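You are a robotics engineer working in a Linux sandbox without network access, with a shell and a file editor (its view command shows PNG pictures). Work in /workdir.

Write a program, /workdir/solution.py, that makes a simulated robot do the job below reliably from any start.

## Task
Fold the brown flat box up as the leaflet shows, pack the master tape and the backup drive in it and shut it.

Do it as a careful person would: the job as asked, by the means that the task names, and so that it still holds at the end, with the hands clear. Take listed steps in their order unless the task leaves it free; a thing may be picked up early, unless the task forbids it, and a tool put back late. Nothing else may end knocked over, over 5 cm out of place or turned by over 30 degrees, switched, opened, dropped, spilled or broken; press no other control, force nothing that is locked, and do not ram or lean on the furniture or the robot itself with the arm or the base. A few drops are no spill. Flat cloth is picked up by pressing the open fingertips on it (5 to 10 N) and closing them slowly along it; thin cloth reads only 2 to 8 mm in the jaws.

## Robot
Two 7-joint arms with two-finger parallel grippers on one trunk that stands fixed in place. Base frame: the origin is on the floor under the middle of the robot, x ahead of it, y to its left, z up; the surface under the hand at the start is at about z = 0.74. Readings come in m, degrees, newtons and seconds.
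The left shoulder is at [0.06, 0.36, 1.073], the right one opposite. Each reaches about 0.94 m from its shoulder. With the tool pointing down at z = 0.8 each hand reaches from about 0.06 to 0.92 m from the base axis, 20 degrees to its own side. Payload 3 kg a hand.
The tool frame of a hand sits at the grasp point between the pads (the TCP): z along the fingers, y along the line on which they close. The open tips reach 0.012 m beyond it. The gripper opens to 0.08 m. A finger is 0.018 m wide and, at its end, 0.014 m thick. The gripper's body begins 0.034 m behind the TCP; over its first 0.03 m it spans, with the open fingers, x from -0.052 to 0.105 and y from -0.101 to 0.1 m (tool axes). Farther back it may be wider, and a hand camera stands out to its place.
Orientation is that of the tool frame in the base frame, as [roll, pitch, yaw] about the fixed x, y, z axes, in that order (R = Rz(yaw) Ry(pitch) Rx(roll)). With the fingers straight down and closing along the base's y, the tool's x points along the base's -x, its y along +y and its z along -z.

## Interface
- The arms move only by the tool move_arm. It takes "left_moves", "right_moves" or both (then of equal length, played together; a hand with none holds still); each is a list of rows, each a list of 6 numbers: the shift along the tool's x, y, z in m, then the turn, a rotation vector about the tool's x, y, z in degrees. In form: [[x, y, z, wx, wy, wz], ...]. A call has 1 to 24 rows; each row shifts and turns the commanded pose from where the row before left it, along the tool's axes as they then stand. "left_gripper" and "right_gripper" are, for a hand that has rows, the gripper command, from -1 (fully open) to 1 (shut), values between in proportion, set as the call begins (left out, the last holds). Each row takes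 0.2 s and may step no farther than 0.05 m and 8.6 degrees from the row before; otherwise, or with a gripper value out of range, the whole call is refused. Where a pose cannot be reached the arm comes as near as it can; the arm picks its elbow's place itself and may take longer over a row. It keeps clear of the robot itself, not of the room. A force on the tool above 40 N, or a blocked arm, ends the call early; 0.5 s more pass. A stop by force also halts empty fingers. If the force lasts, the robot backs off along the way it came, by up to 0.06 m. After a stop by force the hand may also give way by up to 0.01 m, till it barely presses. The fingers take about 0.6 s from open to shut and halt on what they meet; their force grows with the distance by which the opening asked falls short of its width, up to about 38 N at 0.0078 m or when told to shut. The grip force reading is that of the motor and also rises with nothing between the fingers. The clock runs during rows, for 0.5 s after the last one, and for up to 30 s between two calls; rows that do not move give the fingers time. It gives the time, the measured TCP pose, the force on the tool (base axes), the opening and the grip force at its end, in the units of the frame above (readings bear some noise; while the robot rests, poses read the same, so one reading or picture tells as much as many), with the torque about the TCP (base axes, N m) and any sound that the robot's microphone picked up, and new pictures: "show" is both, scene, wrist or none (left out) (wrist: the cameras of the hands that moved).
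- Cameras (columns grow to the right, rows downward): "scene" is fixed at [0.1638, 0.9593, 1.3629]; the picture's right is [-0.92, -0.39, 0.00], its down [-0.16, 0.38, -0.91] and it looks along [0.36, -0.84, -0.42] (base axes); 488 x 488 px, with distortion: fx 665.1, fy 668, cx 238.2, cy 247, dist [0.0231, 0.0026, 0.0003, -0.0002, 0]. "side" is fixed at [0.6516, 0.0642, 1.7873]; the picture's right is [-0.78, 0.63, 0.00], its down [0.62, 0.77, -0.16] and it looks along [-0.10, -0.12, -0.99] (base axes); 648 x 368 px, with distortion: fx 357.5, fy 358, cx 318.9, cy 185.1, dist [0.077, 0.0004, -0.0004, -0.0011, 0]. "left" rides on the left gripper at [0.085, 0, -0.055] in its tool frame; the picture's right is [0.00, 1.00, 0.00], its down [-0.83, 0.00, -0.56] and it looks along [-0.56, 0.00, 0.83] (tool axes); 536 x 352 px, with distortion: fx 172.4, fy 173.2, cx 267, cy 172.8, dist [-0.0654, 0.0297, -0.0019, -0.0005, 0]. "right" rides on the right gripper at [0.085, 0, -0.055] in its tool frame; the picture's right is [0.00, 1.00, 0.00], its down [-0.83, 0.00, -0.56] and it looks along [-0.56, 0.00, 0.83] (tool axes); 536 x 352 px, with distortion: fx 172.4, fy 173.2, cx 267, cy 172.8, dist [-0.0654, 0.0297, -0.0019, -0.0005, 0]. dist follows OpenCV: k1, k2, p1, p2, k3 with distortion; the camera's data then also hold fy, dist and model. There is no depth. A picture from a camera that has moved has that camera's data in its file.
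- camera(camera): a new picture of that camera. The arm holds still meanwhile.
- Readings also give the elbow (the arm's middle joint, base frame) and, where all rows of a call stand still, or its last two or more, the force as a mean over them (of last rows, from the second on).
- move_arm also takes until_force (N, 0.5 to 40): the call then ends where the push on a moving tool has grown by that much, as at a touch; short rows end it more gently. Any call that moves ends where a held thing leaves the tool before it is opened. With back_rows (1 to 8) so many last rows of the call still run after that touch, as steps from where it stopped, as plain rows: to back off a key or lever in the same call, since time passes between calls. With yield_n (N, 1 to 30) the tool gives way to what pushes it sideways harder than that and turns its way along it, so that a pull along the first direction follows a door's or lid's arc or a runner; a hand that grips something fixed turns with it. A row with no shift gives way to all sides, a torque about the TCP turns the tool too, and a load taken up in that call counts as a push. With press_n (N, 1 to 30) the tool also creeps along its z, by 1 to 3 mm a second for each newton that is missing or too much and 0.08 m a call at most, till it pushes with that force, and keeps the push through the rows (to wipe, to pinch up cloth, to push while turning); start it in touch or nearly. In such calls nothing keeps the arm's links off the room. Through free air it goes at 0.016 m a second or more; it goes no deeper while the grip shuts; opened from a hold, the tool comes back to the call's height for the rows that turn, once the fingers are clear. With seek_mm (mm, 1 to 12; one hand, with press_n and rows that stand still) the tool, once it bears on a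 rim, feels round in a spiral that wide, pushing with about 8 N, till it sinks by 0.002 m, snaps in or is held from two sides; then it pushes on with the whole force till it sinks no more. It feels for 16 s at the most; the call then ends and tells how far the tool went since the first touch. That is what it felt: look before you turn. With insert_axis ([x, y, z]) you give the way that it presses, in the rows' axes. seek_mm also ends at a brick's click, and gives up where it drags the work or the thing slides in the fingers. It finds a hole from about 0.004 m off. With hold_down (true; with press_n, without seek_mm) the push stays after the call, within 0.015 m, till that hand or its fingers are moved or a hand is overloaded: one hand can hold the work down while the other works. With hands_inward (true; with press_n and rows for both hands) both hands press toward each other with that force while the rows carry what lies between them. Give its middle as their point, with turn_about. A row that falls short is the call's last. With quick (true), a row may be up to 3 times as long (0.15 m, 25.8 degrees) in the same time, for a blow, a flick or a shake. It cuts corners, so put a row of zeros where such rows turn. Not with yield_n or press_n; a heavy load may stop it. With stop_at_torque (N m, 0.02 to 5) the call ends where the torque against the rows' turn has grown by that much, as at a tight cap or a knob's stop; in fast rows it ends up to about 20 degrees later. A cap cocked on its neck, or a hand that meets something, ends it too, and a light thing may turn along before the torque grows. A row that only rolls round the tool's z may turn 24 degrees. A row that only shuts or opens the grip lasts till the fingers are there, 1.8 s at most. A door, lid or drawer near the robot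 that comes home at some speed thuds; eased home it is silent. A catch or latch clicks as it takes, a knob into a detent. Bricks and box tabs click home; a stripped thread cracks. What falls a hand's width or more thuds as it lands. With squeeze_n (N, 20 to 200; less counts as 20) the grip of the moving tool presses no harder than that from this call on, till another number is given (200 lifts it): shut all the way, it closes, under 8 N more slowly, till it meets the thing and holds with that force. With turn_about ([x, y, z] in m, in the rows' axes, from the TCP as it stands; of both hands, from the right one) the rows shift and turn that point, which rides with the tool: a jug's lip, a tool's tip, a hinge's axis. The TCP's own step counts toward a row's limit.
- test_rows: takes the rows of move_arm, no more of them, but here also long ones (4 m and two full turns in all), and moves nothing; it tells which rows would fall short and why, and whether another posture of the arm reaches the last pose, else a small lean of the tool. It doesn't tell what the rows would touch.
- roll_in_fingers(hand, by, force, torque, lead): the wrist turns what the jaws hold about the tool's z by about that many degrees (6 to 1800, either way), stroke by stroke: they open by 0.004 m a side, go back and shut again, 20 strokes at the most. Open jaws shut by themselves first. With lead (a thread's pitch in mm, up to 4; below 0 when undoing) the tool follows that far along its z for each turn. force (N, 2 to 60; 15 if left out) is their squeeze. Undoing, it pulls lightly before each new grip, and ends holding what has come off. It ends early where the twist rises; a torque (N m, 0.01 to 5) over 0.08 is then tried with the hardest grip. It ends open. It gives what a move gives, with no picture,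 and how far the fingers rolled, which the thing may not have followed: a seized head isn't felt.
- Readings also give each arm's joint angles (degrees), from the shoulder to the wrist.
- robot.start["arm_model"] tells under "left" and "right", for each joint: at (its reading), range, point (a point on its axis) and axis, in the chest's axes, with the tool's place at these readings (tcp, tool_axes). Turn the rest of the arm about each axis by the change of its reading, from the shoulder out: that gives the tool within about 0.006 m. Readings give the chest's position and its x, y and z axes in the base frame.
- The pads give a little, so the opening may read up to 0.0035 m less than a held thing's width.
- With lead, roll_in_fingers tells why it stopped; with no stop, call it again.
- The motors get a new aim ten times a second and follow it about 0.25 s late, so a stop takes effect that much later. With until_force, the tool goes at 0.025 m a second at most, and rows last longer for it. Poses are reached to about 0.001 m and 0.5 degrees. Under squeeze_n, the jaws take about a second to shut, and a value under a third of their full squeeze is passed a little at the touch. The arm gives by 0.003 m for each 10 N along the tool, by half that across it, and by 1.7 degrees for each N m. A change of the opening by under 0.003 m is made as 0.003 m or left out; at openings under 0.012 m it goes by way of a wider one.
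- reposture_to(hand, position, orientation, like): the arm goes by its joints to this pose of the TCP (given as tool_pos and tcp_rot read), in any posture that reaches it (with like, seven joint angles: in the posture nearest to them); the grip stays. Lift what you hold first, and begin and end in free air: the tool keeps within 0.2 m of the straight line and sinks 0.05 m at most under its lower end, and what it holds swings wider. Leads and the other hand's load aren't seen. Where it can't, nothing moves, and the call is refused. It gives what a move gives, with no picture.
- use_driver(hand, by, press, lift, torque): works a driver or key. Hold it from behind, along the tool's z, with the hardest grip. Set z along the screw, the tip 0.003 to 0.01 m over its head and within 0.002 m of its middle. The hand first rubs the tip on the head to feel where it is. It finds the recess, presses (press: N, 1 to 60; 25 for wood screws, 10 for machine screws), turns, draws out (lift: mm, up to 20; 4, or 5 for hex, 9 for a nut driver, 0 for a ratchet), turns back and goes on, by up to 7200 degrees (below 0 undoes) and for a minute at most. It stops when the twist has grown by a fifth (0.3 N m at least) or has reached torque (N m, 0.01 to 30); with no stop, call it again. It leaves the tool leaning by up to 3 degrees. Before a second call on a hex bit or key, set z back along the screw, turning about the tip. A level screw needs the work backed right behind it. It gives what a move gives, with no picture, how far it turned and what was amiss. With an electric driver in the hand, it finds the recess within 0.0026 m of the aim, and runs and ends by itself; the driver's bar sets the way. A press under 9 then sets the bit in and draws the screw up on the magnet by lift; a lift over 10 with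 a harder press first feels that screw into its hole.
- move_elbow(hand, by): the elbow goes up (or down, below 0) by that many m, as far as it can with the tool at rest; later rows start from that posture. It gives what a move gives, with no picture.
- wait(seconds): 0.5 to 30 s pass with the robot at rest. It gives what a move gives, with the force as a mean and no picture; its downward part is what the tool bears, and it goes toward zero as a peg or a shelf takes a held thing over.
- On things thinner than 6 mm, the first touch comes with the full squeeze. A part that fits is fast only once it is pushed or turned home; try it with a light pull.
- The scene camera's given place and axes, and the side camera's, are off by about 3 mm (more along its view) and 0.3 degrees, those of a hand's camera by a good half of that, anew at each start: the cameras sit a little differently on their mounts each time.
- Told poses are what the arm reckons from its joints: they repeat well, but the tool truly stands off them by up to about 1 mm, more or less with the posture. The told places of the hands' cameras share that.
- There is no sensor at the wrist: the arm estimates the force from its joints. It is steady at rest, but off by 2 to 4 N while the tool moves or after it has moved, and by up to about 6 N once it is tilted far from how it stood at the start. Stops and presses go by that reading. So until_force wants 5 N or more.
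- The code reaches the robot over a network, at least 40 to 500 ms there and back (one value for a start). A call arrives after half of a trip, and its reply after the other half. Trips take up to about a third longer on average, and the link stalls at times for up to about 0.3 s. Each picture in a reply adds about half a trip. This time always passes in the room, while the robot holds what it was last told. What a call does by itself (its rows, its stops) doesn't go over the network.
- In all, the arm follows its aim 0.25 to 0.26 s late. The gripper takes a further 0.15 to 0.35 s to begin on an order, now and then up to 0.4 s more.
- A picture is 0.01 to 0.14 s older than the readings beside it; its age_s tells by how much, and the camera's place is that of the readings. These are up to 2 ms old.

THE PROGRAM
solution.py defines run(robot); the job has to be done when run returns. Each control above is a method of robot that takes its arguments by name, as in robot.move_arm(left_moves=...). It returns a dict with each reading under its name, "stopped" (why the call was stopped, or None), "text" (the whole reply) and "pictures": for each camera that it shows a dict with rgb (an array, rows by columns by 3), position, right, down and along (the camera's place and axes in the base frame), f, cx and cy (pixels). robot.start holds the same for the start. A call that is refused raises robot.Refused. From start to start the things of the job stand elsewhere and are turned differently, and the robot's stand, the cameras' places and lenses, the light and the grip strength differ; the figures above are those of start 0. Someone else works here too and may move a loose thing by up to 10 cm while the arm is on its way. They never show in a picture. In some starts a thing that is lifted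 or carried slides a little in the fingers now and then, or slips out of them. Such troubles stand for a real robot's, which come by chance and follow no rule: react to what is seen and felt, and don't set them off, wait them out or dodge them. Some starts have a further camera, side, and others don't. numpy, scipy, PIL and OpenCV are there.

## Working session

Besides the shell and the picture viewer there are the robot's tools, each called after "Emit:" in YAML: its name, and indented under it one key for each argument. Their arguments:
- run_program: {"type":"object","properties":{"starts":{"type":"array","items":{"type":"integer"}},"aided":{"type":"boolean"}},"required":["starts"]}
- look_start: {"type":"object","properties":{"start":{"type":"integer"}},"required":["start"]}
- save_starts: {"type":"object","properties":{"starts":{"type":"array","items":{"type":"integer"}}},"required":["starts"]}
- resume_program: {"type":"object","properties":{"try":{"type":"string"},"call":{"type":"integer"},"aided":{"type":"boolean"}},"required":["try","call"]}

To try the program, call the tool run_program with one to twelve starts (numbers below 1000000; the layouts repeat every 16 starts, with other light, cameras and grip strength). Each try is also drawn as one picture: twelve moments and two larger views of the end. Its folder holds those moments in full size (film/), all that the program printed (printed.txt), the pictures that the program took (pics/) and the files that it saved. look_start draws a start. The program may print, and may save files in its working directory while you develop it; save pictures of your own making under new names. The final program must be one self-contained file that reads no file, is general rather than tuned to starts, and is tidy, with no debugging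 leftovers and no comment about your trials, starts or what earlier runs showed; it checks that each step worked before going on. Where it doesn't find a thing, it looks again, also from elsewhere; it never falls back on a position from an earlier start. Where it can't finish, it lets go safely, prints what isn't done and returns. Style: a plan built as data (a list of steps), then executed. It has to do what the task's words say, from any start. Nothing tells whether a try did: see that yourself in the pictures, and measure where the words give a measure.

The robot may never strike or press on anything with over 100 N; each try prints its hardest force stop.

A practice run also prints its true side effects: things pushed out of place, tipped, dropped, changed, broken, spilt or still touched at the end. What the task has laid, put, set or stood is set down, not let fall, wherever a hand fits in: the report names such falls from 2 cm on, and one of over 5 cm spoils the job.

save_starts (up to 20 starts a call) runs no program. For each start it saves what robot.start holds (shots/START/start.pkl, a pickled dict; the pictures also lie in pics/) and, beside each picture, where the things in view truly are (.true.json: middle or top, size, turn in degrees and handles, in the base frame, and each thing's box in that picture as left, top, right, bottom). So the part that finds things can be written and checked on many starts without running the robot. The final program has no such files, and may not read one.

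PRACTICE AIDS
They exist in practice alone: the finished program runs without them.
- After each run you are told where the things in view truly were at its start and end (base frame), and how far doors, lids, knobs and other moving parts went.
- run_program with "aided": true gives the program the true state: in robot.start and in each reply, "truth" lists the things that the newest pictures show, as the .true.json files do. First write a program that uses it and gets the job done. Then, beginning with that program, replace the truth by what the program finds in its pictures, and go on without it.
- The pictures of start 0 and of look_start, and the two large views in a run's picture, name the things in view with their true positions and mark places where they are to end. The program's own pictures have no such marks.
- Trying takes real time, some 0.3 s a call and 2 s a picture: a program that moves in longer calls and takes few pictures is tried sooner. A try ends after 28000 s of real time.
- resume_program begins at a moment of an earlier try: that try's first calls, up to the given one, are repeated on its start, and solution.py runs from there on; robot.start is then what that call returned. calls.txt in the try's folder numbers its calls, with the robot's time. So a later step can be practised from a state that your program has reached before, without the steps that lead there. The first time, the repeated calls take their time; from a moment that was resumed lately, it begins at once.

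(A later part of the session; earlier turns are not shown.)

Emit:
run_program:
  starts: [0,9]
  aided: true

```text
start 0: the program ran to its end; ended at 37 s after 19 calls; force stops 0; side effects: none; picture: runs/061_start0/film.png
truly, at the start (base frame, m): brown flat box middle [0.578, -0.058, 0.741], turned -84.0 degrees; master tape middle [0.588, 0.163, 0.748], turned -59.0 degrees; brown flat box inside top [0.58, -0.058, 0.743], turned -84.0 degrees; backup drive middle [0.759, 0.183, 0.749], turned 74.0 degrees; brown strip knob middle [0.618, 0.326, 0.749], turned -80.0 degrees; orange fader cap middle [0.618, 0.378, 0.748], turned -105.0 degrees; yellow key cap middle [0.678, 0.326, 0.747], turned -78.0 degrees; purple strip knob middle [0.558, 0.378, 0.749], turned -110.0 degrees; white strip knob middle [0.678, 0.378, 0.749], turned -65.0 degrees; red key cap middle [0.618, 0.43, 0.747], turned -78.0 degrees; brown strip knob middle [0.558, 0.43, 0.749], turned -125.0 degrees; green strip knob middle [0.678, 0.43, 0.749], turned -45.0 degrees; brown flat box right side middle [0.59, -0.166, 0.741], turned to 0.0 degrees (shut 90.0, open 0.0); brown flat box right back ear middle [0.687, -0.154, 0.741], turned to 0.0 degrees (shut 90.0, open 0.0); brown flat box right front ear middle [0.49, -0.177, 0.741], turned to -0.0 degrees (shut 90.0, open 0.0); brown flat box back wall middle [0.676, -0.047, 0.741], turned to -0.0 degrees (shut 90.0, open 0.0)
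truly, at the end (base frame, m): brown flat box middle [0.578, -0.058, 0.741], turned -84.0 degrees; master tape middle [0.588, 0.163, 0.748], turned -59.0 degrees; brown flat box inside top [0.58, -0.058, 0.743], turned -84.0 degrees; backup drive middle [0.759, 0.183, 0.749], turned 74.0 degrees; brown flat box back wall middle [0.676, -0.047, 0.741], turned to 0.0 degrees (shut 90.0, open 0.0); brown flat box right side middle [0.59, -0.165, 0.742], turned to 0.0 degrees (shut 90.0, open 0.0); brown flat box left side middle [0.566, 0.05, 0.742], turned to 0.0 degrees (shut 90.0, open 0.0); brown flat box right back ear middle [0.687, -0.154, 0.742], turned to 0.0 degrees (shut 90.0, open 0.0); brown flat box left back ear middle [0.663, 0.06, 0.742], turned to 0.0 degrees (shut 90.0, open 0.0); brown flat box front wall middle [0.481, -0.069, 0.741], turned to -0.0 degrees (shut 90.0, open 0.0); brown flat box lid middle [0.768, -0.037, 0.741], turned to -0.0 degrees (shut 90.0, open 0.0); brown flat box wall top middle [0.456, -0.072, 0.741], turned to -0.0 degrees (shut 90.0, open 0.0); brown flat box right front ear middle [0.491, -0.176, 0.742], turned to -0.0 degrees (shut 90.0, open 0.0); brown flat box left front ear middle [0.467, 0.038, 0.742], turned to -0.0 degrees (shut 90.0, open 0.0); brown flat box right lid wing middle [0.782, -0.134, 0.741], turned to 0.0 degrees (shut 90.0, open 0.0); brown flat box left lid wing middle [0.76, 0.061, 0.741], turned to -0.0 degrees (shut 90.0, open 0.0)
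truly, parts that move: brown flat box right side turns from 90 (shut) to 0 (open) degrees: 0 at the start, 0 to 0 on the way, 0 at the end; brown flat box right back ear turns from 90 (shut) to 0 (open) degrees: 0 at the start, 0 to 0 on the way, 0 at the end; brown flat box right front ear turns from 90 (shut) to 0 (open) degrees: -0 at the start, -0 to -0 on the way, -0 at the end; brown flat box back wall turns from 90 (shut) to 0 (open) degrees: -0 at the start, -0 to -0 on the way, 0 at the end; brown flat box right lid wing turns from 90 (shut) to 0 (open) degrees: 0 at the start, 0 to 0 on the way, 0 at the end; brown flat box front wall turns from 90 (shut) to 0 (open) degrees: -0 at the start, -0 to -0 on the way, -0 at the end; brown flat box wall top turns from 90 (shut) to 0 (open) degrees: -0 at the start, -0 to -0 on the way, -0 at the end; brown flat box inner wall turns from 90 (shut) to 0 (open) degrees: 0 at the start, 0 to 0 on the way, 0 at the end
the box is done

start 9: the program ran to its end; ended at 39 s after 17 calls; force stops 0; side effects: none; picture: runs/061_start9/film.png
truly, at the start (base frame, m): brown flat box middle [0.508, -0.149, 0.741], turned 153.0 degrees; master tape middle [0.33, 0.054, 0.748], turned -43.0 degrees; brown flat box inside top [0.507, -0.15, 0.743], turned 153.0 degrees; backup drive middle [0.626, 0.068, 0.749], turned 83.0 degrees; brown flat box left back ear middle [0.56, -0.285, 0.741], turned to 0.0 degrees (shut 90.0, open 0.0); green strip knob middle [0.528, 0.23, 0.749], turned -45.0 degrees; white strip knob middle [0.528, 0.178, 0.749], turned -65.0 degrees; brown flat box back wall middle [0.463, -0.237, 0.741], turned to -0.0 degrees (shut 90.0, open 0.0); brown flat box left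 lid wing middle [0.507, -0.367, 0.741], turned to 0.0 degrees (shut 90.0, open 0.0); yellow key cap middle [0.528, 0.126, 0.747], turned -78.0 degrees; brown flat box left side middle [0.604, -0.198, 0.741], turned to 0.0 degrees (shut 90.0, open 0.0); red key cap middle [0.468, 0.23, 0.747], turned -78.0 degrees; orange fader cap middle [0.468, 0.178, 0.748], turned -105.0 degrees; brown flat box lid middle [0.421, -0.319, 0.741], turned to 0.0 degrees (shut 90.0, open 0.0); brown strip knob middle [0.468, 0.126, 0.749], turned -80.0 degrees; brown strip knob middle [0.408, 0.23, 0.749], turned -125.0 degrees
truly, at the end (base frame, m): brown flat box middle [0.508, -0.149, 0.741], turned 153.0 degrees; master tape middle [0.33, 0.054, 0.748], turned -43.0 degrees; brown flat box inside top [0.507, -0.15, 0.743], turned 153.0 degrees; backup drive middle [0.626, 0.068, 0.749], turned 83.0 degrees; brown flat box back wall middle [0.463, -0.236, 0.742], turned to 0.0 degrees (shut 90.0, open 0.0); brown flat box left side middle [0.604, -0.198, 0.742], turned to 0.0 degrees (shut 90.0, open 0.0); brown flat box right side middle [0.411, -0.1, 0.742], turned to 0.0 degrees (shut 90.0, open 0.0); brown flat box left back ear middle [0.56, -0.285, 0.742], turned to 0.0 degrees (shut 90.0, open 0.0); brown flat box right back ear middle [0.367, -0.187, 0.742], turned to 0.0 degrees (shut 90.0, open 0.0); brown flat box front wall middle [0.552, -0.061, 0.741], turned to -0.0 degrees (shut 90.0, open 0.0); brown flat box lid middle [0.421, -0.319, 0.742], turned to -0.0 degrees (shut 90.0, open 0.0); brown flat box wall top middle [0.564, -0.039, 0.741], turned to -0.0 degrees (shut 90.0, open 0.0); brown flat box left front ear middle [0.65, -0.108, 0.742], turned to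 -0.0 degrees (shut 90.0, open 0.0); brown flat box right front ear middle [0.457, -0.011, 0.742], turned to -0.0 degrees (shut 90.0, open 0.0); brown flat box left lid wing middle [0.507, -0.366, 0.742], turned to -0.0 degrees (shut 90.0, open 0.0); brown flat box right lid wing middle [0.332, -0.277, 0.742], turned to 0.0 degrees (shut 90.0, open 0.0)
truly, parts that move: brown flat box left back ear turns from 90 (shut) to 0 (open) degrees: 0 at the start, 0 to 0 on the way, 0 at the end; brown flat box back wall turns from 90 (shut) to 0 (open) degrees: -0 at the start, -0 to -0 on the way, 0 at the end; brown flat box left lid wing turns from 90 (shut) to 0 (open) degrees: 0 at the start, 0 to 0 on the way, -0 at the end; brown flat box left side turns from 90 (shut) to 0 (open) degrees: 0 at the start, 0 to 0 on the way, 0 at the end; brown flat box lid turns from 90 (shut) to 0 (open) degrees: 0 at the start, 0 to 0 on the way, -0 at the end; brown flat box right back ear turns from 90 (shut) to 0 (open) degrees: 0 at the start, 0 to 0 on the way, 0 at the end; brown flat box lid flap turns from 90 (shut) to 0 (open) degrees: 0 at the start, 0 to 0 on the way, 0 at the end; brown flat box right lid wing turns from 90 (shut) to 0 (open) degrees: 0 at the start, 0 to 0 on the way, 0 at the end
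the box is done
```

```bash
cd /workdir/runs; for d in $(ls -d * | tail -2); do echo == $d; cut -c1-200 $d/log.txt; done
```

```text
== 061_start0
0 ## look over the table [0s]
3   fly left [ 350.  230. 1122.] [-109.   56.  144.  149.  -29.   83.   53.] [  33.  590. 1304.]
4   fly right [ 350. -230. 1122.] [-121.   51.  153.  150.  -21.   78.   45.] [  -9.9 -549.  1330.1]
7   fly left [ 620.  240. 1092.] [-65.  36.  92. 109. -37.  76. -52.] [ 211.9  492.  1330. ]
8   fly right [ 620. -200. 1092.] [-58.  36.  89. 106. -37.  76. -49.] [ 229.  -474.7 1327.9]
10   see box 4 [577. -62. -84.] q0.67 err [-0.7 -3.9  0.4]  
10   see master 4 [588. 159. -60.] q0.67 err [ 0.5 -3.9 -1.1]  
10   see backup 4 [ 759.  180. -106.] q0.83 err [ 0.  -3.1  0. ]  
10   -> look over the table OK
10   room edge 400 wall -688 z 737.3
10 ## feel the height of the table [18s]
11   fly left [ 480.   340.  1059.3] [-112.   42.  122.  141.  -38.   70.  -57.] [  56.2  553.  1336.2]
12   fly right [ 617.5  -57.4 1047.3] [-30.  38.  73.  99. -38.  72.  46.] [ 284.9 -400.1 1306.1]
14   see box 1 [579. -60. -84.] q0.68 err [ 0.6 -2.3  0.5]  
19   -> feel the height of the table OK
19   z 740.7
19 ## choose where to fold [37s]
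19   place [578.6 -60.3 -83.5] [-9.  -5.  99.  33.2] -> [570. -30. -85.] [20.6 23.  99.  54.9] [21. 21. 21. 21. 21.]
19   -> choose where to fold OK
19 ## the box is done [37s]
19 real 29s
== 061_start9
0 ## look over the table [0s]
3   fly left [ 350.  230. 1122.] [-109.   56.  144.  148.  -29.   83.   54.] [  32.9  589.9 1303.9]
4   fly right [ 350. -230. 1122.] [-121.   50.  153.  150.  -21.   78.   45.] [ -11.  -547.9 1331. ]
7   fly left [ 620.  240. 1092.] [-65.  36.  92. 108. -38.  76. -52.] [ 214.   491.1 1329. ]
8   fly right [ 620. -200. 1092.] [-58.  36.  89. 107. -37.  76. -49.] [ 229.1 -475.  1328.3]
10   see box 4 [ 508. -149.  153.] q0.74 err [-0.4  0.1  0. ]  
10   see master 4 [329.  53. -42.] q0.76 err [-1.4 -1.   1. ]  
10   see backup 4 [625.  67. -98.] q0.83 err [-1.5 -0.7 -0.9]  
10   -> look over the table OK
10   room edge 256 wall -868 z 739.5
10 ## feel the height of the table [21s]
11   fly left [ 480.   340.  1061.5] [-112.   42.  122.  140.  -37.   70.  -58.] [  56.1  554.2 1336.1]
12   fly right [ 489.5 -184.5  869.5] [-60.  40.  78. 140. -59.  48.  -0.] [ 239.9 -508.  1302.1]
13   see box 1 [ 507. -150.  153.] q0.72 err [-0.6 -1.5  0.1]  
17   -> feel the height of the table OK
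17   z 740.4
17 ## choose where to fold [39s]
17   place [ 507.4 -150.5  153.1] [ 78.2  75.7  99.  -16.1] -> [ 506. -150.  -90.] [35.  31.  99.  27.7] [31. 31. 31. 31. 31.]
17   -> choose where to fold OK
17 ## the box is done [39s]
17 real 31s
```

```bash
cd /workdir/src; wc -l *.py; cat mk.py; cat 1_geo.py
```

```text
  228 1_geo.py
  195 2_see.py
  118 3_room.py
  175 4_arm.py
  187 5_job.py
  500 6_act.py
   94 7_plan.py
  110 dev.py
    9 mk.py
 1616 total
#!/usr/bin/env python3
# mk.py [final] [KEY=VALUE ...]
import sys,glob,py_compile,os
os.chdir('/workdir/src'); src=''.join(open(f).read() for f in sorted(glob.glob('[1-9]_*.py')))
if 'final' not in sys.argv:
    o=dict(CHEAT='0',SAVE='1',VERBOSE='0',LAST='99',NOFIX='0',RESUME='None',EXTRA=None); o.update(a.split('=',1) for a in sys.argv[1:])
    if o['RESUME']!='None': o['RESUME']=repr(open(glob.glob('/workdir/runs/%s*/snap_%04d.pkl'%(o['RESUME'].split(':')[0],int(o['RESUME'].split(':')[1])))[0],'rb').read())
    ex=o.pop('EXTRA'); src+='\n'+''.join(f'{k} = {v}\n' for k,v in o.items())+open('dev.py').read()+(open(ex).read() if ex else '')
open('../solution.py','w').write(src); py_compile.compile('../solution.py',doraise=True); print(len(src.split('\n')),'lines')
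"""Fold a flat mailer box, pack a master tape and a backup drive in it and shut it.

Lengths are in mm, angles in degrees, forces in N. The box's frame has its origin on the table under
the middle of the base, x across the box and y towards the lid.
"""
import itertools
import math
from collections import Counter, namedtuple
from contextlib import suppress

import cv2
import numpy as np
from scipy.optimize import least_squares
from scipy.spatial.transform import Rotation


class Trouble(Exception):
    """A move or a look did not go as planned."""


# ---------------------------------------------------------------------------------------- geometry

UP = np.array([0.0, 0.0, 1.0])
TIP = (0, 0, 12)      # tool frame: the middle of the finger ends
TOE = (-9, 0, 12)     # their edge on the far side from the camera
HEEL = (9, 0, 12)     # their edge on the camera's side


def vec(*values):
    return np.array(values, float)


def sin(angle):
    return np.sin(np.radians(angle))


def cos(angle):
    return np.cos(np.radians(angle))


def heading(angle):
    return vec(cos(angle), sin(angle), 0)


def wrap(angle):
    return (angle + 180) % 360 - 180


def unit(v):
    return v / np.maximum(np.linalg.norm(v, axis=-1, keepdims=True), 1e-9)


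def rotation(rotvec):
    return Rotation.from_rotvec(rotvec, degrees=True).as_matrix()


def tool_axes(facing, lean=(0, 0)):
    """Fingers down, the camera on the side `facing`, the wrist leaning towards +x and +y by `lean`."""
    return rotation([-lean[1], lean[0], 0]) @ rotation(UP * facing) @ np.diag([1.0, -1, -1])


def tool_angles(axes, middle):
    """The inverse of tool_axes, as [facing, lean x, lean y], with facing within 180 of `middle`."""
    up = -axes[:, 2]
    lean = unit(up[:2]) * math.degrees(math.atan2(math.hypot(up[0], up[1]), up[2]))
    x = rotation([lean[1], -lean[0], 0]) @ axes[:, 0]
    return vec(middle + wrap(math.degrees(math.atan2(x[1], x[0])) - middle), *lean)


Pose = namedtuple('Pose', 'p axes')


def stance(point, facing, lean=(0, 0), at=TIP):
    """The pose of the tool that puts its point `at` on `point`."""
    axes = tool_axes(facing, lean[:2])
    return Pose(vec(*point) - axes @ at, axes)


def raised(pose, z):
    return Pose(vec(pose.p[0], pose.p[1], z), pose.axes)


class Frame:
    """A place on the table. Called with a pose in its own axes, it gives that pose in the robot's."""

    def __init__(self, x, y, yaw, z):
        self.origin, self.axes = vec(x, y, z), rotation(UP * yaw)

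    def __call__(self, pose):
        return Pose(self.origin + self.axes @ pose.p, self.axes @ pose.axes)

    def local(self, pose):
        return Pose(self.axes.T @ (pose.p - self.origin), self.axes.T @ pose.axes)


# ------------------------------------------------------------------------------------------ things

# A panel leaves its parent in the direction `out`, at a crease that lies `hinge` from the origin in
# that direction. Its outline is convex and is given as it lies in the flat blank.
Panel = namedtuple('Panel', 'parent out hinge outline')


def both_sides(*half):
    return list(half) + [(-x, y) for x, y in reversed(half)]


def box_panels():
    panels = {
        'base': Panel(None, 0, 0, both_sides((86.5, -76.5), (86.5, 76.5))),
        'front wall': Panel('base', -90, 76.5, both_sides((86, -119), (86, -76.5))),
        'wall top': Panel('front wall', -90, 119, both_sides((83, -126), (83, -119))),
        'inner wall': Panel('wall top', -90, 126, both_sides((80.5, -167.5), (82.5, -126))),
        'back wall': Panel('base', 90, 76.5, both_sides((86, 76.5), (86, 119.5))),
        'lid': Panel('back wall', 90, 119.5, both_sides((82.3, 119.5), (82.3, 262.5))),
        'flap': Panel('lid', 90, 262.5, both_sides((77, 262.5), (66, 296.5))),
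    }
    side = [(86.5, -73), (129.5, -73), (129.5, 73), (86.5, 73)]
    front_ear = [(89, -73), (89, -128), (117, -128), (127, -109), (127, -73)]
    back_ear = [(89, 73), (127, 73), (127, 103), (118, 122), (89, 122)]
    wing = [(82.3, 123), (92, 127), (100, 135), (116, 161), (116, 245), (82.3, 257)]
    for name, sign, out in (('left', -1, 180), ('right', 1, 0)):
        panels[f'{name} side'] = Panel('base', out, 86.5, np.multiply(side, (sign, 1)))
        panels[f'{name} front ear'] = Panel(f'{name} side', -90, 73, np.multiply(front_ear, (sign, 1)))
        panels[f'{name} back ear'] = Panel(f'{name} side', 90, 73, np.multiply(back_ear, (sign, 1)))
        panels[f'{name} wing'] = Panel('lid', out, 82.3, np.multiply(wing, (sign, 1)))
    return panels


PANELS = box_panels()

# Colours are log(red / green), log(blue / green) and log brightness, less those of the table.
TABLE, CARD = vec(0, 0, 0), vec(0.31, -0.165, 0.05)
ORANGE, BLUE, LABEL = vec(0.74, -0.45, -0.1), vec(0.02, 0.2, -0.3), vec(0.12, 0.1, 0.5)
SHADED_CARD, GREY = vec(0.45, -0.28, -0.7), vec(0.15, 0.03, -0.3)
COLOURS = np.array([TABLE, CARD, SHADED_CARD, ORANGE, BLUE, LABEL, GREY])

Goods = namedtuple('Goods', 'length width height colour')
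GOODS = {'master tape': Goods(80, 56, 17, BLUE), 'backup drive': Goods(100, 50, 18, ORANGE)}


class Thing:
    """A tree of flat panels. Its state is a dict of x, y, yaw, z and the angle of each crease."""

    def __init__(self, name, panels, thickness, colour, shows):
        self.name, self.panels, self.thickness, self.colour = name, panels, thickness, colour
        self.shows = vec(*shows)  # how much each of COLOURS speaks for this thing
        self.names = list(panels)
        self.state = dict.fromkeys(['x', 'y', 'yaw', 'z'] + self.names[1:], 0.0)
        self.corners, faces, samples = [], [], []
        for index, panel in enumerate(panels.values()):
            ring = np.c_[panel.outline, np.zeros(len(panel.outline))]
            self.corners.append(np.r_[ring, ring + UP * thickness])
            planes = [(*UP, thickness), (*-UP, 0)]
            for a, b in zip(ring, np.roll(ring, -1, 0)):
                normal = unit(np.cross(b - a, UP))
                normal *= np.sign(normal @ (a - ring.mean(0)))
                planes.append((*normal, normal @ a))
                count = max(1, round(np.linalg.norm(b - a) / 6))
                samples += [(index, *(a + (b - a) * (i + 0.5) / count + UP * z), *unit(b - a))
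                            for i in range(count) for z in (0, thickness)]
            faces.append(planes + planes[:1] * (8 - len(planes)))
        self.faces, samples = np.array(faces), np.array(samples)
        self.owner, self.points, self.tangents = samples[:, 0].astype(int), samples[:, 1:4], samples[:, 4:]

    @property
    def place(self):
        return vec(self.state['x'], self.state['y'], self.state['yaw'])

    @property
    def frame(self):
        return Frame(*self.place, self.state['z'])

    def placed(self, state):
        """The axes and the shift that take each panel from the flat blank to where it is."""
        frame = Frame(state['x'], state['y'], state['yaw'], state['z'])
        moves = [(frame.axes, frame.origin)]
        for name in self.names[1:]:
            panel = self.panels[name]
            axes, shift = moves[self.names.index(panel.parent)]
            fold = rotation(heading(panel.out - 90) * state[name])
            hinge = heading(panel.out) * panel.hinge + UP * self.thickness / 2
            moves.append((axes @ fold, shift + axes @ (hinge - fold @ hinge)))
        return np.array([m[0] for m in moves]), np.array([m[1] for m in moves])

    def rim(self, state, which=slice(None)):
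        """Points along the edges of the panels, and the direction of the edge at each."""
        axes, shifts = (a[self.owner[which]] for a in self.placed(state))
        return (np.einsum('nij,nj->ni', axes, self.points[which]) + shifts,
                np.einsum('nij,nj->ni', axes, self.tangents[which]))

    def hulls(self, state):
        return [corners @ axes.T + shift for corners, axes, shift in zip(self.corners, *self.placed(state))]

    def hanging_on(self, creases):
        """For each panel, whether one of these creases moves it."""
        moved = set(creases)
        for name, panel in self.panels.items():
            if panel.parent in moved:
                moved.add(name)
        return np.array([name in moved for name in self.names])

    def cast(self, state, eye, rays, ground):
        """How far each ray gets, and the colour that it should show."""
        axes, shifts = self.placed(state)
        normals = np.einsum('pij,pfj->pfi', axes, self.faces[..., :3])
        gaps = self.faces[..., 3] + np.einsum('pfi,pi->pf', normals, shifts - eye)
        slopes = (rays @ normals.reshape(-1, 3).T + 1e-12).reshape(len(rays), *gaps.shape)
        reach = gaps / slopes
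        entries = np.where(slopes < 0, reach, -np.inf)
        depth = entries.max(2)
        depth[(depth < 0) | (depth > np.where(slopes > 0, reach, np.inf).min(2))] = np.inf
        ray, panel = np.arange(len(rays)), depth.argmin(1)
        face, depth = entries[ray, panel].argmax(1), depth[ray, panel]
        light = np.where(face < 2, 0.45 + 0.55 * np.clip(normals[panel, face, 2], 0, 1), 0.6)
        return depth, np.where(np.isfinite(depth)[:, None], self.colour + np.outer(np.log(light), UP), ground)


def new_box():
    return Thing('box', PANELS, 3, CARD, (0, 1, 1, 0.5, 0.3, 0.3, 0.2))


def new_goods(name):
    length, width, height, colour = GOODS[name]
    top = Panel(None, 0, 0, both_sides((length / 2, -width / 2), (length / 2, width / 2)))
    shows = (0, 0, 0.3, 1, 0, 0.5, 0.3) if colour is ORANGE else (0, 0, 0, 0, 1, 0.8, 0.4)
    return Thing(name, {'body': top}, height, colour, shows)
```

```bash
cd /workdir/src; cat 2_see.py; cat 3_room.py
```

```text
# ------------------------------------------------------------------------------------------ seeing

CELL = 4  # the table is mapped in cells of this size, from this corner on
CORNER = vec(100, -1000)
GRID = np.stack(np.meshgrid(np.arange(100, 1150, CELL), np.arange(-1000, 800, CELL), indexing='ij'), -1)
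CONTRAST = vec(2.5, 2.5, 0.8)  # hue counts for more than brightness, which shadows change


def grid_at(z):
    return np.dstack([GRID, np.full(GRID.shape[:2], z)])


def fill_hull(image, points, value=1):
    hull = cv2.convexHull(np.round(np.clip(points, -9999, 9999) * 16).astype(np.int32))
    cv2.fillConvexPoly(image, hull, value, shift=4)


class Lens:
    """What is learnt about a hand's camera: how it sits on its mount and how it shows the table."""

    def __init__(self):
        self.mount = np.zeros(6)  # a shift and a turn, in the camera's axes
        self.table_colour = None

    def colours(self, rgb):
        red, green, blue = np.log(cv2.GaussianBlur(rgb.astype(np.float32), (0, 0), 0.7) + 3).transpose(2, 0, 1)
        image = np.dstack([red - green, blue - green, (red + green) / 2])
        if self.table_colour is None:
            pixels = image.reshape(-1, 3)
            greenness = -pixels[:, :2].sum(1)
            colour = np.median(pixels[greenness > np.percentile(greenness, 85)], 0)
            for _ in range(4):
                colour = np.median(pixels[np.linalg.norm(pixels[:, :2] - colour[:2], axis=1) < 0.08], 0)
            self.table_colour = colour
        return image - self.table_colour


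class View:
    """One picture of a hand's camera. Pixels that show the hand itself are blanked."""

    def __init__(self, picture, lens, tool, opening):
        self.picture, self.lens, self.f = picture, lens, picture['f']
        self.image = lens.colours(np.asarray(picture['rgb']))
        hand = np.zeros(self.image.shape[:2], np.uint8)
        for side in (-1, 1):
            finger = [(x, side * (opening / 2 + y), z) for x in (-12, 12)
                      for y, z in ((-2, 14), (17, 14), (-2, -12), (42, -35), (8, -35))]
            fill_hull(hand, self.pixels(tool.p + finger @ tool.axes.T))
        hand[int(self.pixels(tool.p + tool.axes @ (22, 0, -33))[1]):] = 1
        smooth = cv2.GaussianBlur(self.image, (0, 0), 0.8)
        self.kinds = np.linalg.norm(smooth[:, :, None, :2] - COLOURS[:, :2], axis=3).argmin(2)
        self.blank = hand > 0
        self.image[self.blank] = np.nan

    def camera(self, mount=None):
        mount = self.lens.mount if mount is None else mount
        axes = np.array([self.picture[key] for key in ('right', 'down', 'along')]).T
        return vec(*self.picture['position']) * 1000 + axes @ mount[:3], axes @ rotation(mount[3:])

    def pixels(self, points):
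        eye, axes = self.camera()
        x, y, z = np.moveaxis((points - eye) @ axes, -1, 0)
        x, y = (np.clip(v / np.maximum(z, 1e-3), -9, 9) for v in (x, y))
        k1, k2, p1, p2, k3 = self.picture.get('dist', [0] * 5)
        r = x * x + y * y
        scale = 1 + r * (k1 + r * (k2 + r * k3))
        u = self.picture['cx'] + self.f * (x * scale + 2 * p1 * x * y + p2 * (r + 2 * x * x))
        v = self.picture['cy'] + self.picture.get('fy', self.f) * (y * scale + p1 * (r + 2 * y * y) + 2 * p2 * x * y)
        return np.where(((z > 0) & (r < 9))[..., None], np.stack([u, v], -1), -99).astype(np.float32)

    def sample(self, image, points):
        return cv2.remap(image, self.pixels(points), None, cv2.INTER_LINEAR, borderValue=(np.nan,) * 4)

    def likeness(self, shows, points):
        """How much the picture speaks for a thing at each point, from 0 to 1; NaN where it isn't seen."""
        return self.sample(np.where(self.blank, np.nan, shows[self.kinds]).astype(np.float32), points)


# Edges that a view should show: which rim points, the ray to the edge that was found near each, the
# direction across it, how far off it lay in pixels, and how strong it is, from 0 to 1.
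Edges = namedtuple('Edges', 'which rays across offset strength')


def find_edges(thing, state, view, panels, window, ground):
    """Look for the edges of these panels within `window` pixels of where the state puts them."""
    which = np.flatnonzero(panels[thing.owner])
    points, tangents = thing.rim(state, which)
    eye, axes = view.camera()
    rays, distance = unit(points - eye), np.linalg.norm(points - eye, axis=1)
    across = unit(np.cross(tangents, rays))
    near, before = thing.cast(state, eye, rays - across * 0.7 / view.f, ground)
    far, after = thing.cast(state, eye, rays + across * 0.7 / view.f, ground)
    change = (after - before) * CONTRAST
    size = np.linalg.norm(change, axis=1)
    offsets = np.arange(-window - 1, window + 1.1, 0.5)
    profile = view.sample(view.image, eye + rays[:, None] + across[:, None] * offsets[:, None] / view.f)
    slope = np.einsum('nsk,nk->ns', profile[:, 4:] - profile[:, :-4], change * CONTRAST)
    slope, offsets = slope / np.maximum(size, 0.5)[:, None] ** 2, offsets[2:-2]
    shown = (size > 0.2) & (np.minimum(near, far) > distance - 4) & np.isfinite(slope[:, len(offsets) // 2])
    slope = np.nan_to_num(slope[shown])
    best = (slope * np.exp(-0.5 * (offsets / window) ** 2)).argmax(1)
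    peak = np.maximum(slope, 1e-6) ** 3 * (abs(offsets - offsets[best, None]) < 1.6)
    offset = peak @ offsets / peak.sum(1)
    rays = rays[shown] + across[shown] * offset[:, None] / view.f
    across = unit(across[shown] - rays * (offset / view.f)[:, None])
    strength = np.clip(slope[np.arange(len(best)), best] / 0.4, 0, 1) * np.minimum(size[shown] / 0.5, 1)
    return Edges(which[shown], rays @ axes, across @ axes, offset, strength)


def fit(thing, state, views, spread, panels, windows, ground=TABLE, lens=None):
    """Move the keys of `spread` (and the mount of `lens`) until the edges of `panels` match the views."""
    keys = list(spread)
    start = vec(*[state[key] for key in keys], *(lens.mount if lens else ()))
    sigma = vec(*spread.values(), *((2, 2, 2, 0.2, 0.2, 0.2) if lens else ()))
    values = start.copy()

    def misses(values, found):
        trial, mount = {**state, **dict(zip(keys, values))}, values[len(keys):] if lens else None
        out = []
        for view, edges in zip(views, found):
            eye, axes = view.camera(mount)
            rays = unit(thing.rim(trial, edges.which)[0] - eye) @ axes
            out.append((rays * edges.across).sum(1) * view.f)
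        return np.concatenate(out)

    for window in windows:
        found = [find_edges(thing, state, view, panels, window, ground) for view in views]
        strength = np.concatenate([edges.strength for edges in found])
        miss = misses(values, found)
        jacobian = np.array([misses(values + step, found) - miss for step in np.eye(len(values)) * 0.01]).T / 0.01
        step = np.zeros(len(values))
        for scale in (window, window / 2, window / 4, max(window / 8, 0.5)):
            weight = 0.3 * strength ** 2 / (1 + ((miss + jacobian @ step) / scale) ** 2)
            step = -np.linalg.solve((jacobian.T * weight) @ jacobian + np.diag(sigma ** -2),
                                    (jacobian.T * weight) @ miss + (values - start) / sigma ** 2)
        values += step
        state = {**state, **dict(zip(keys, values))}
        if lens:
            lens.mount = values[len(keys):].copy()
    return state


def support(thing, state, views, panels, ground=TABLE):
    """For each edge point that the views should show, how well they do, from 0 to 1."""
    found = [find_edges(thing, state, view, panels, 2, ground) for view in views]
    return np.concatenate([edges.strength * np.exp(-(edges.offset / 1.8) ** 2) for edges in found])


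def search(thing, state, views, yaws, radius):
    """The state, within `radius` of the given one, whose silhouette best matches the views' colours."""
    half = int(max(np.linalg.norm(c[:, :2], axis=1).max() for c in thing.corners) / CELL) + 8
    plane, here = state['z'] + thing.thickness, vec(state['x'], state['y'])
    maps = [np.nan_to_num(view.likeness(thing.shows, grid_at(plane)) - 0.4) for view in views]
    best, top = state, -np.inf
    for yaw in yaws:
        score, hulls = 0, thing.hulls({**state, 'yaw': yaw})
        for view, seen in zip(views, maps):
            eye, shape = view.camera()[0], np.zeros((2 * half + 1,) * 2, np.uint8)
            for hull in hulls:
                shadow = eye + (hull - eye) * ((eye[2] - plane) / np.maximum(eye[2] - hull[:, 2:], 20))
                fill_hull(shape, (shadow[:, 1::-1] - here[::-1]) / CELL + half)
            ring = cv2.dilate(shape, np.ones((7, 7), np.uint8)) - shape
            score = score + cv2.filter2D(seen, -1, shape / (shape.sum() + 1) - ring / (ring.sum() + 1))
        score[np.linalg.norm(GRID - here, axis=2) > radius] = -np.inf
        if score.max() > top:
            top, (x, y) = score.max(), GRID.reshape(-1, 2)[score.argmax()]
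            best = {**state, 'x': x, 'y': y, 'yaw': yaw}
    return best


def recognise(thing, views, creases=None, radius=120, turn=24, ground=TABLE):
    """The state that the views show, and the share of its edges that they bear out.

    `creases` gives the range of each crease whose angle is in doubt.
    """
    creases, state = creases or {}, thing.state
    loose = thing.hanging_on(creases)
    everything = np.ones_like(loose)
    place = {'x': 10, 'y': 10, 'yaw': 5}

    def best(states, panels):
        return max(states, key=lambda s: (support(thing, s, views, panels, ground) - 0.3).sum())

    starts = [state, search(thing, state, views, state['yaw'] + np.arange(-turn, turn + 1, 6), radius)]
    state = best([fit(thing, s, views, place, ~loose, (10, 6, 3, 2), ground) for s in starts], ~loose)
    if creases:
        angles = dict.fromkeys(creases, 20)
        tries = itertools.product(*[np.linspace(a, b, 2 + int((b - a) / 14)) for a, b in creases.values()])
        state = best([fit(thing, {**state, **dict(zip(creases, t))}, views, angles, loose, (7, 4, 2), ground)
                      for t in tries], loose)
        state = fit(thing, state, views, {**place, **angles}, everything, (3, 2), ground)
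    borne_out = support(thing, state, views, everything, ground)
    return state, borne_out.sum() / max(len(borne_out), len(thing.points) / 25)


# ---------------------------------------------------------------------------------------- the room

LEFT, RIGHT = 'left', 'right'
OTHER = {LEFT: RIGHT, RIGHT: LEFT}
SIDE = {LEFT: -1, RIGHT: 1}         # the box's x on the side of each hand
FACING = {LEFT: 85, RIGHT: 255}     # the middle of the facings that each wrist can turn to
HAND_BALLS = np.array([(0, -47, 4, 11), (0, 47, 4, 11), (0, -78, -62, 30), (0, 78, -62, 30), (92, 0, -67, 20),
                       (-38, 0, -65, 20), (0, 0, -150, 55), (0, 0, -210, 75)])  # x, y, z and radius
LOW = 28            # things up to this height are low
HOVER = 130         # a hand travels this high over the box,
ALOFT = 310         # and this high over everything


def distances(taken):
    """The distance of each cell from the taken ones, negative inside them."""
    outside, inside = (cv2.distanceTransform(m.astype(np.uint8), cv2.DIST_L2, 5) for m in (~taken, taken))
    return np.clip(outside - inside, -200, 200) * CELL


def footprint(hulls, margin=0):
    cells = np.zeros(GRID.shape[:2], np.uint8)
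    for hull in hulls:
        fill_hull(cells, (hull[:, 1::-1] - CORNER[::-1]) / CELL)
    return distances(cells > 0) <= margin


class Needs:
    """The room that some work takes, in the frame of the thing that is worked on.

    `stances` are pairs of a hand and a pose, `outline` is the thing's own extent and `feet` are the
    points that need the table under them.
    """

    def __init__(self, stances=(), outline=(), feet=()):
        self.stances, self.feet = list(stances), np.reshape(feet, (-1, 2))
        balls = [np.c_[pose.p + HAND_BALLS[:, :3] @ pose.axes.T, HAND_BALLS[:, 3]] for _, pose in stances]
        self.balls = np.concatenate(balls + [np.array([(x, y, 0, 5) for x, y in outline]).reshape(-1, 4)])


def outline(thing, angles):
    """Points round the thing as it is seen from above, in its own frame."""
    points = np.concatenate(thing.hulls({**angles, 'x': 0, 'y': 0, 'yaw': 0, 'z': 0}))
    ring = cv2.convexHull(points[:, :2].astype(np.float32))[:, 0]
    return np.concatenate([np.linspace(a, b, 1 + int(np.linalg.norm(b - a) / 30), endpoint=False)
                           for a, b in zip(ring, np.roll(ring, -1, 0))])


class Room:
    """The table's edge and what stands on the table, carved out of several views."""

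    def __init__(self, views, box, goods, shoulders):
        self.shoulders, z = shoulders, box.state['z']
        free = np.zeros((2, *GRID.shape[:2]), bool)
        for view in views:
            clear = cv2.morphologyEx((view.kinds == 0).astype(np.uint8), cv2.MORPH_OPEN, np.ones((3, 3)))
            blank = np.zeros_like(clear)
            for hull in box.hulls(box.state):
                fill_hull(blank, view.pixels(hull))
            for level, (height, image) in enumerate(((0, clear), (45, clear | cv2.dilate(blank, np.ones((5, 5)))))):
                free[level] |= view.sample(np.float32(image * ~view.blank), grid_at(z + height)) > 0.5
        table = GRID[cv2.erode(free[0].astype(np.uint8), np.ones((9, 9))) > 0]
        self.edge, self.wall = np.percentile(table, 0.3, axis=0) - 4 * CELL
        free[0] |= footprint(box.hulls(box.state), 8) | footprint([t.hulls(t.state)[0] for t in goods], 8)
        free[0] |= (GRID[..., 0] < self.edge + 12) & (GRID[..., 0] > 190) & (GRID[..., 1] > self.wall)
        self.fixed_low, self.fixed_tall = (cv2.morphologyEx(np.uint8(taken), cv2.MORPH_OPEN, np.ones((2, 2))) > 0
                                           for taken in (~free[0], ~free[0] & ~free[1]))
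        self.mind()

    def mind(self, low=False, tall=False):
        """From now on, keep clear of these cells too."""
        self.low, self.tall = distances(self.fixed_low | low | tall), distances(self.fixed_tall | tall)

    @staticmethod
    def read(cells, points):
        index = np.clip(np.round((points[..., :2] - CORNER) / CELL), 0, np.subtract(cells.shape, 1)).astype(int)
        return cells[index[..., 0], index[..., 1]]

    def margins(self, needs, places):
        """For each place (x, y, yaw), what is to spare: from low things, tall things, the edge, in reach."""
        c, s = cos(places[:, 2:]), sin(places[:, 2:])

        def spread(points):
            x, y = np.reshape(points, (-1, np.shape(points)[-1])).T[:2]
            return np.stack([places[:, :1] + c * x - s * y, places[:, 1:2] + s * x + c * y], -1)

        balls, bottom, radius = spread(needs.balls), needs.balls[:, 2] - needs.balls[:, 3], needs.balls[:, 3]
        reach = []
        for hand, pose in needs.stances:
            back = -pose.axes[:, 2]
            flange = pose.p + 207 * back
            arm = np.c_[spread(flange)[:, 0], np.full(len(places), flange[2])] - self.shoulders[hand]
            axis = np.c_[spread(back)[:, 0] - places[:, :2], np.full(len(places), back[2])]
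            span = np.linalg.norm(arm - 88 * unit(arm - axis * (arm * axis).sum(1)[:, None]), axis=1)
            facing = places[:, 2] + tool_angles(pose.axes, 0)[0]
            reach += [695 - span, span - 250, 2 * (150 - abs(wrap(facing - FACING[hand])))]
        kinds = ((self.read(self.low, balls) - radius - 8)[:, bottom < LOW], self.read(self.tall, balls) - radius - 12,
                 spread(needs.feet)[..., 0] - self.edge - 12, np.reshape(reach, (-1, len(places))).T)
        return np.stack([kind.min(1, initial=99) for kind in kinds], 1)

    def margin(self, needs, place):
        return self.margins(needs, np.array([place])).min()

    def places(self, yaws):
        return np.array(list(itertools.product(np.arange(self.edge - 30, 850, 10), range(-400, 560, 10), yaws)))

    def route(self, needs, start, goal, care=(1, 1, 1, 1)):
        """Places that lead from start to goal by way of one other, and the least margins along them."""
        goal = vec(goal[0], goal[1], start[2] + wrap(goal[2] - start[2]))
        shifts = range(-160, 161, 40)
        turns = (-0.5, 0, 0.5)
        ways = (start + goal) / 2 + [(x, y, t * (goal[2] - start[2])) for x in shifts for y in shifts for t in turns]
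        ways = np.concatenate([np.linspace(start, ways, 9, axis=1)[:, 1:], np.linspace(ways, goal, 9, axis=1)[:, 1:]], 1)
        margins = self.margins(needs, ways.reshape(-1, 3)).reshape(len(ways), -1, 4)
        steps = np.linalg.norm(np.diff(ways, axis=1, prepend=start + 0 * ways[:, :1]) * (1, 1, 2), axis=2)
        best = (steps * (1 + np.maximum(12 - margins, 0) ** 2 @ care / 30) + steps ** 2 / 500).sum(1).argmin()
        return ways[best], margins[best]
```

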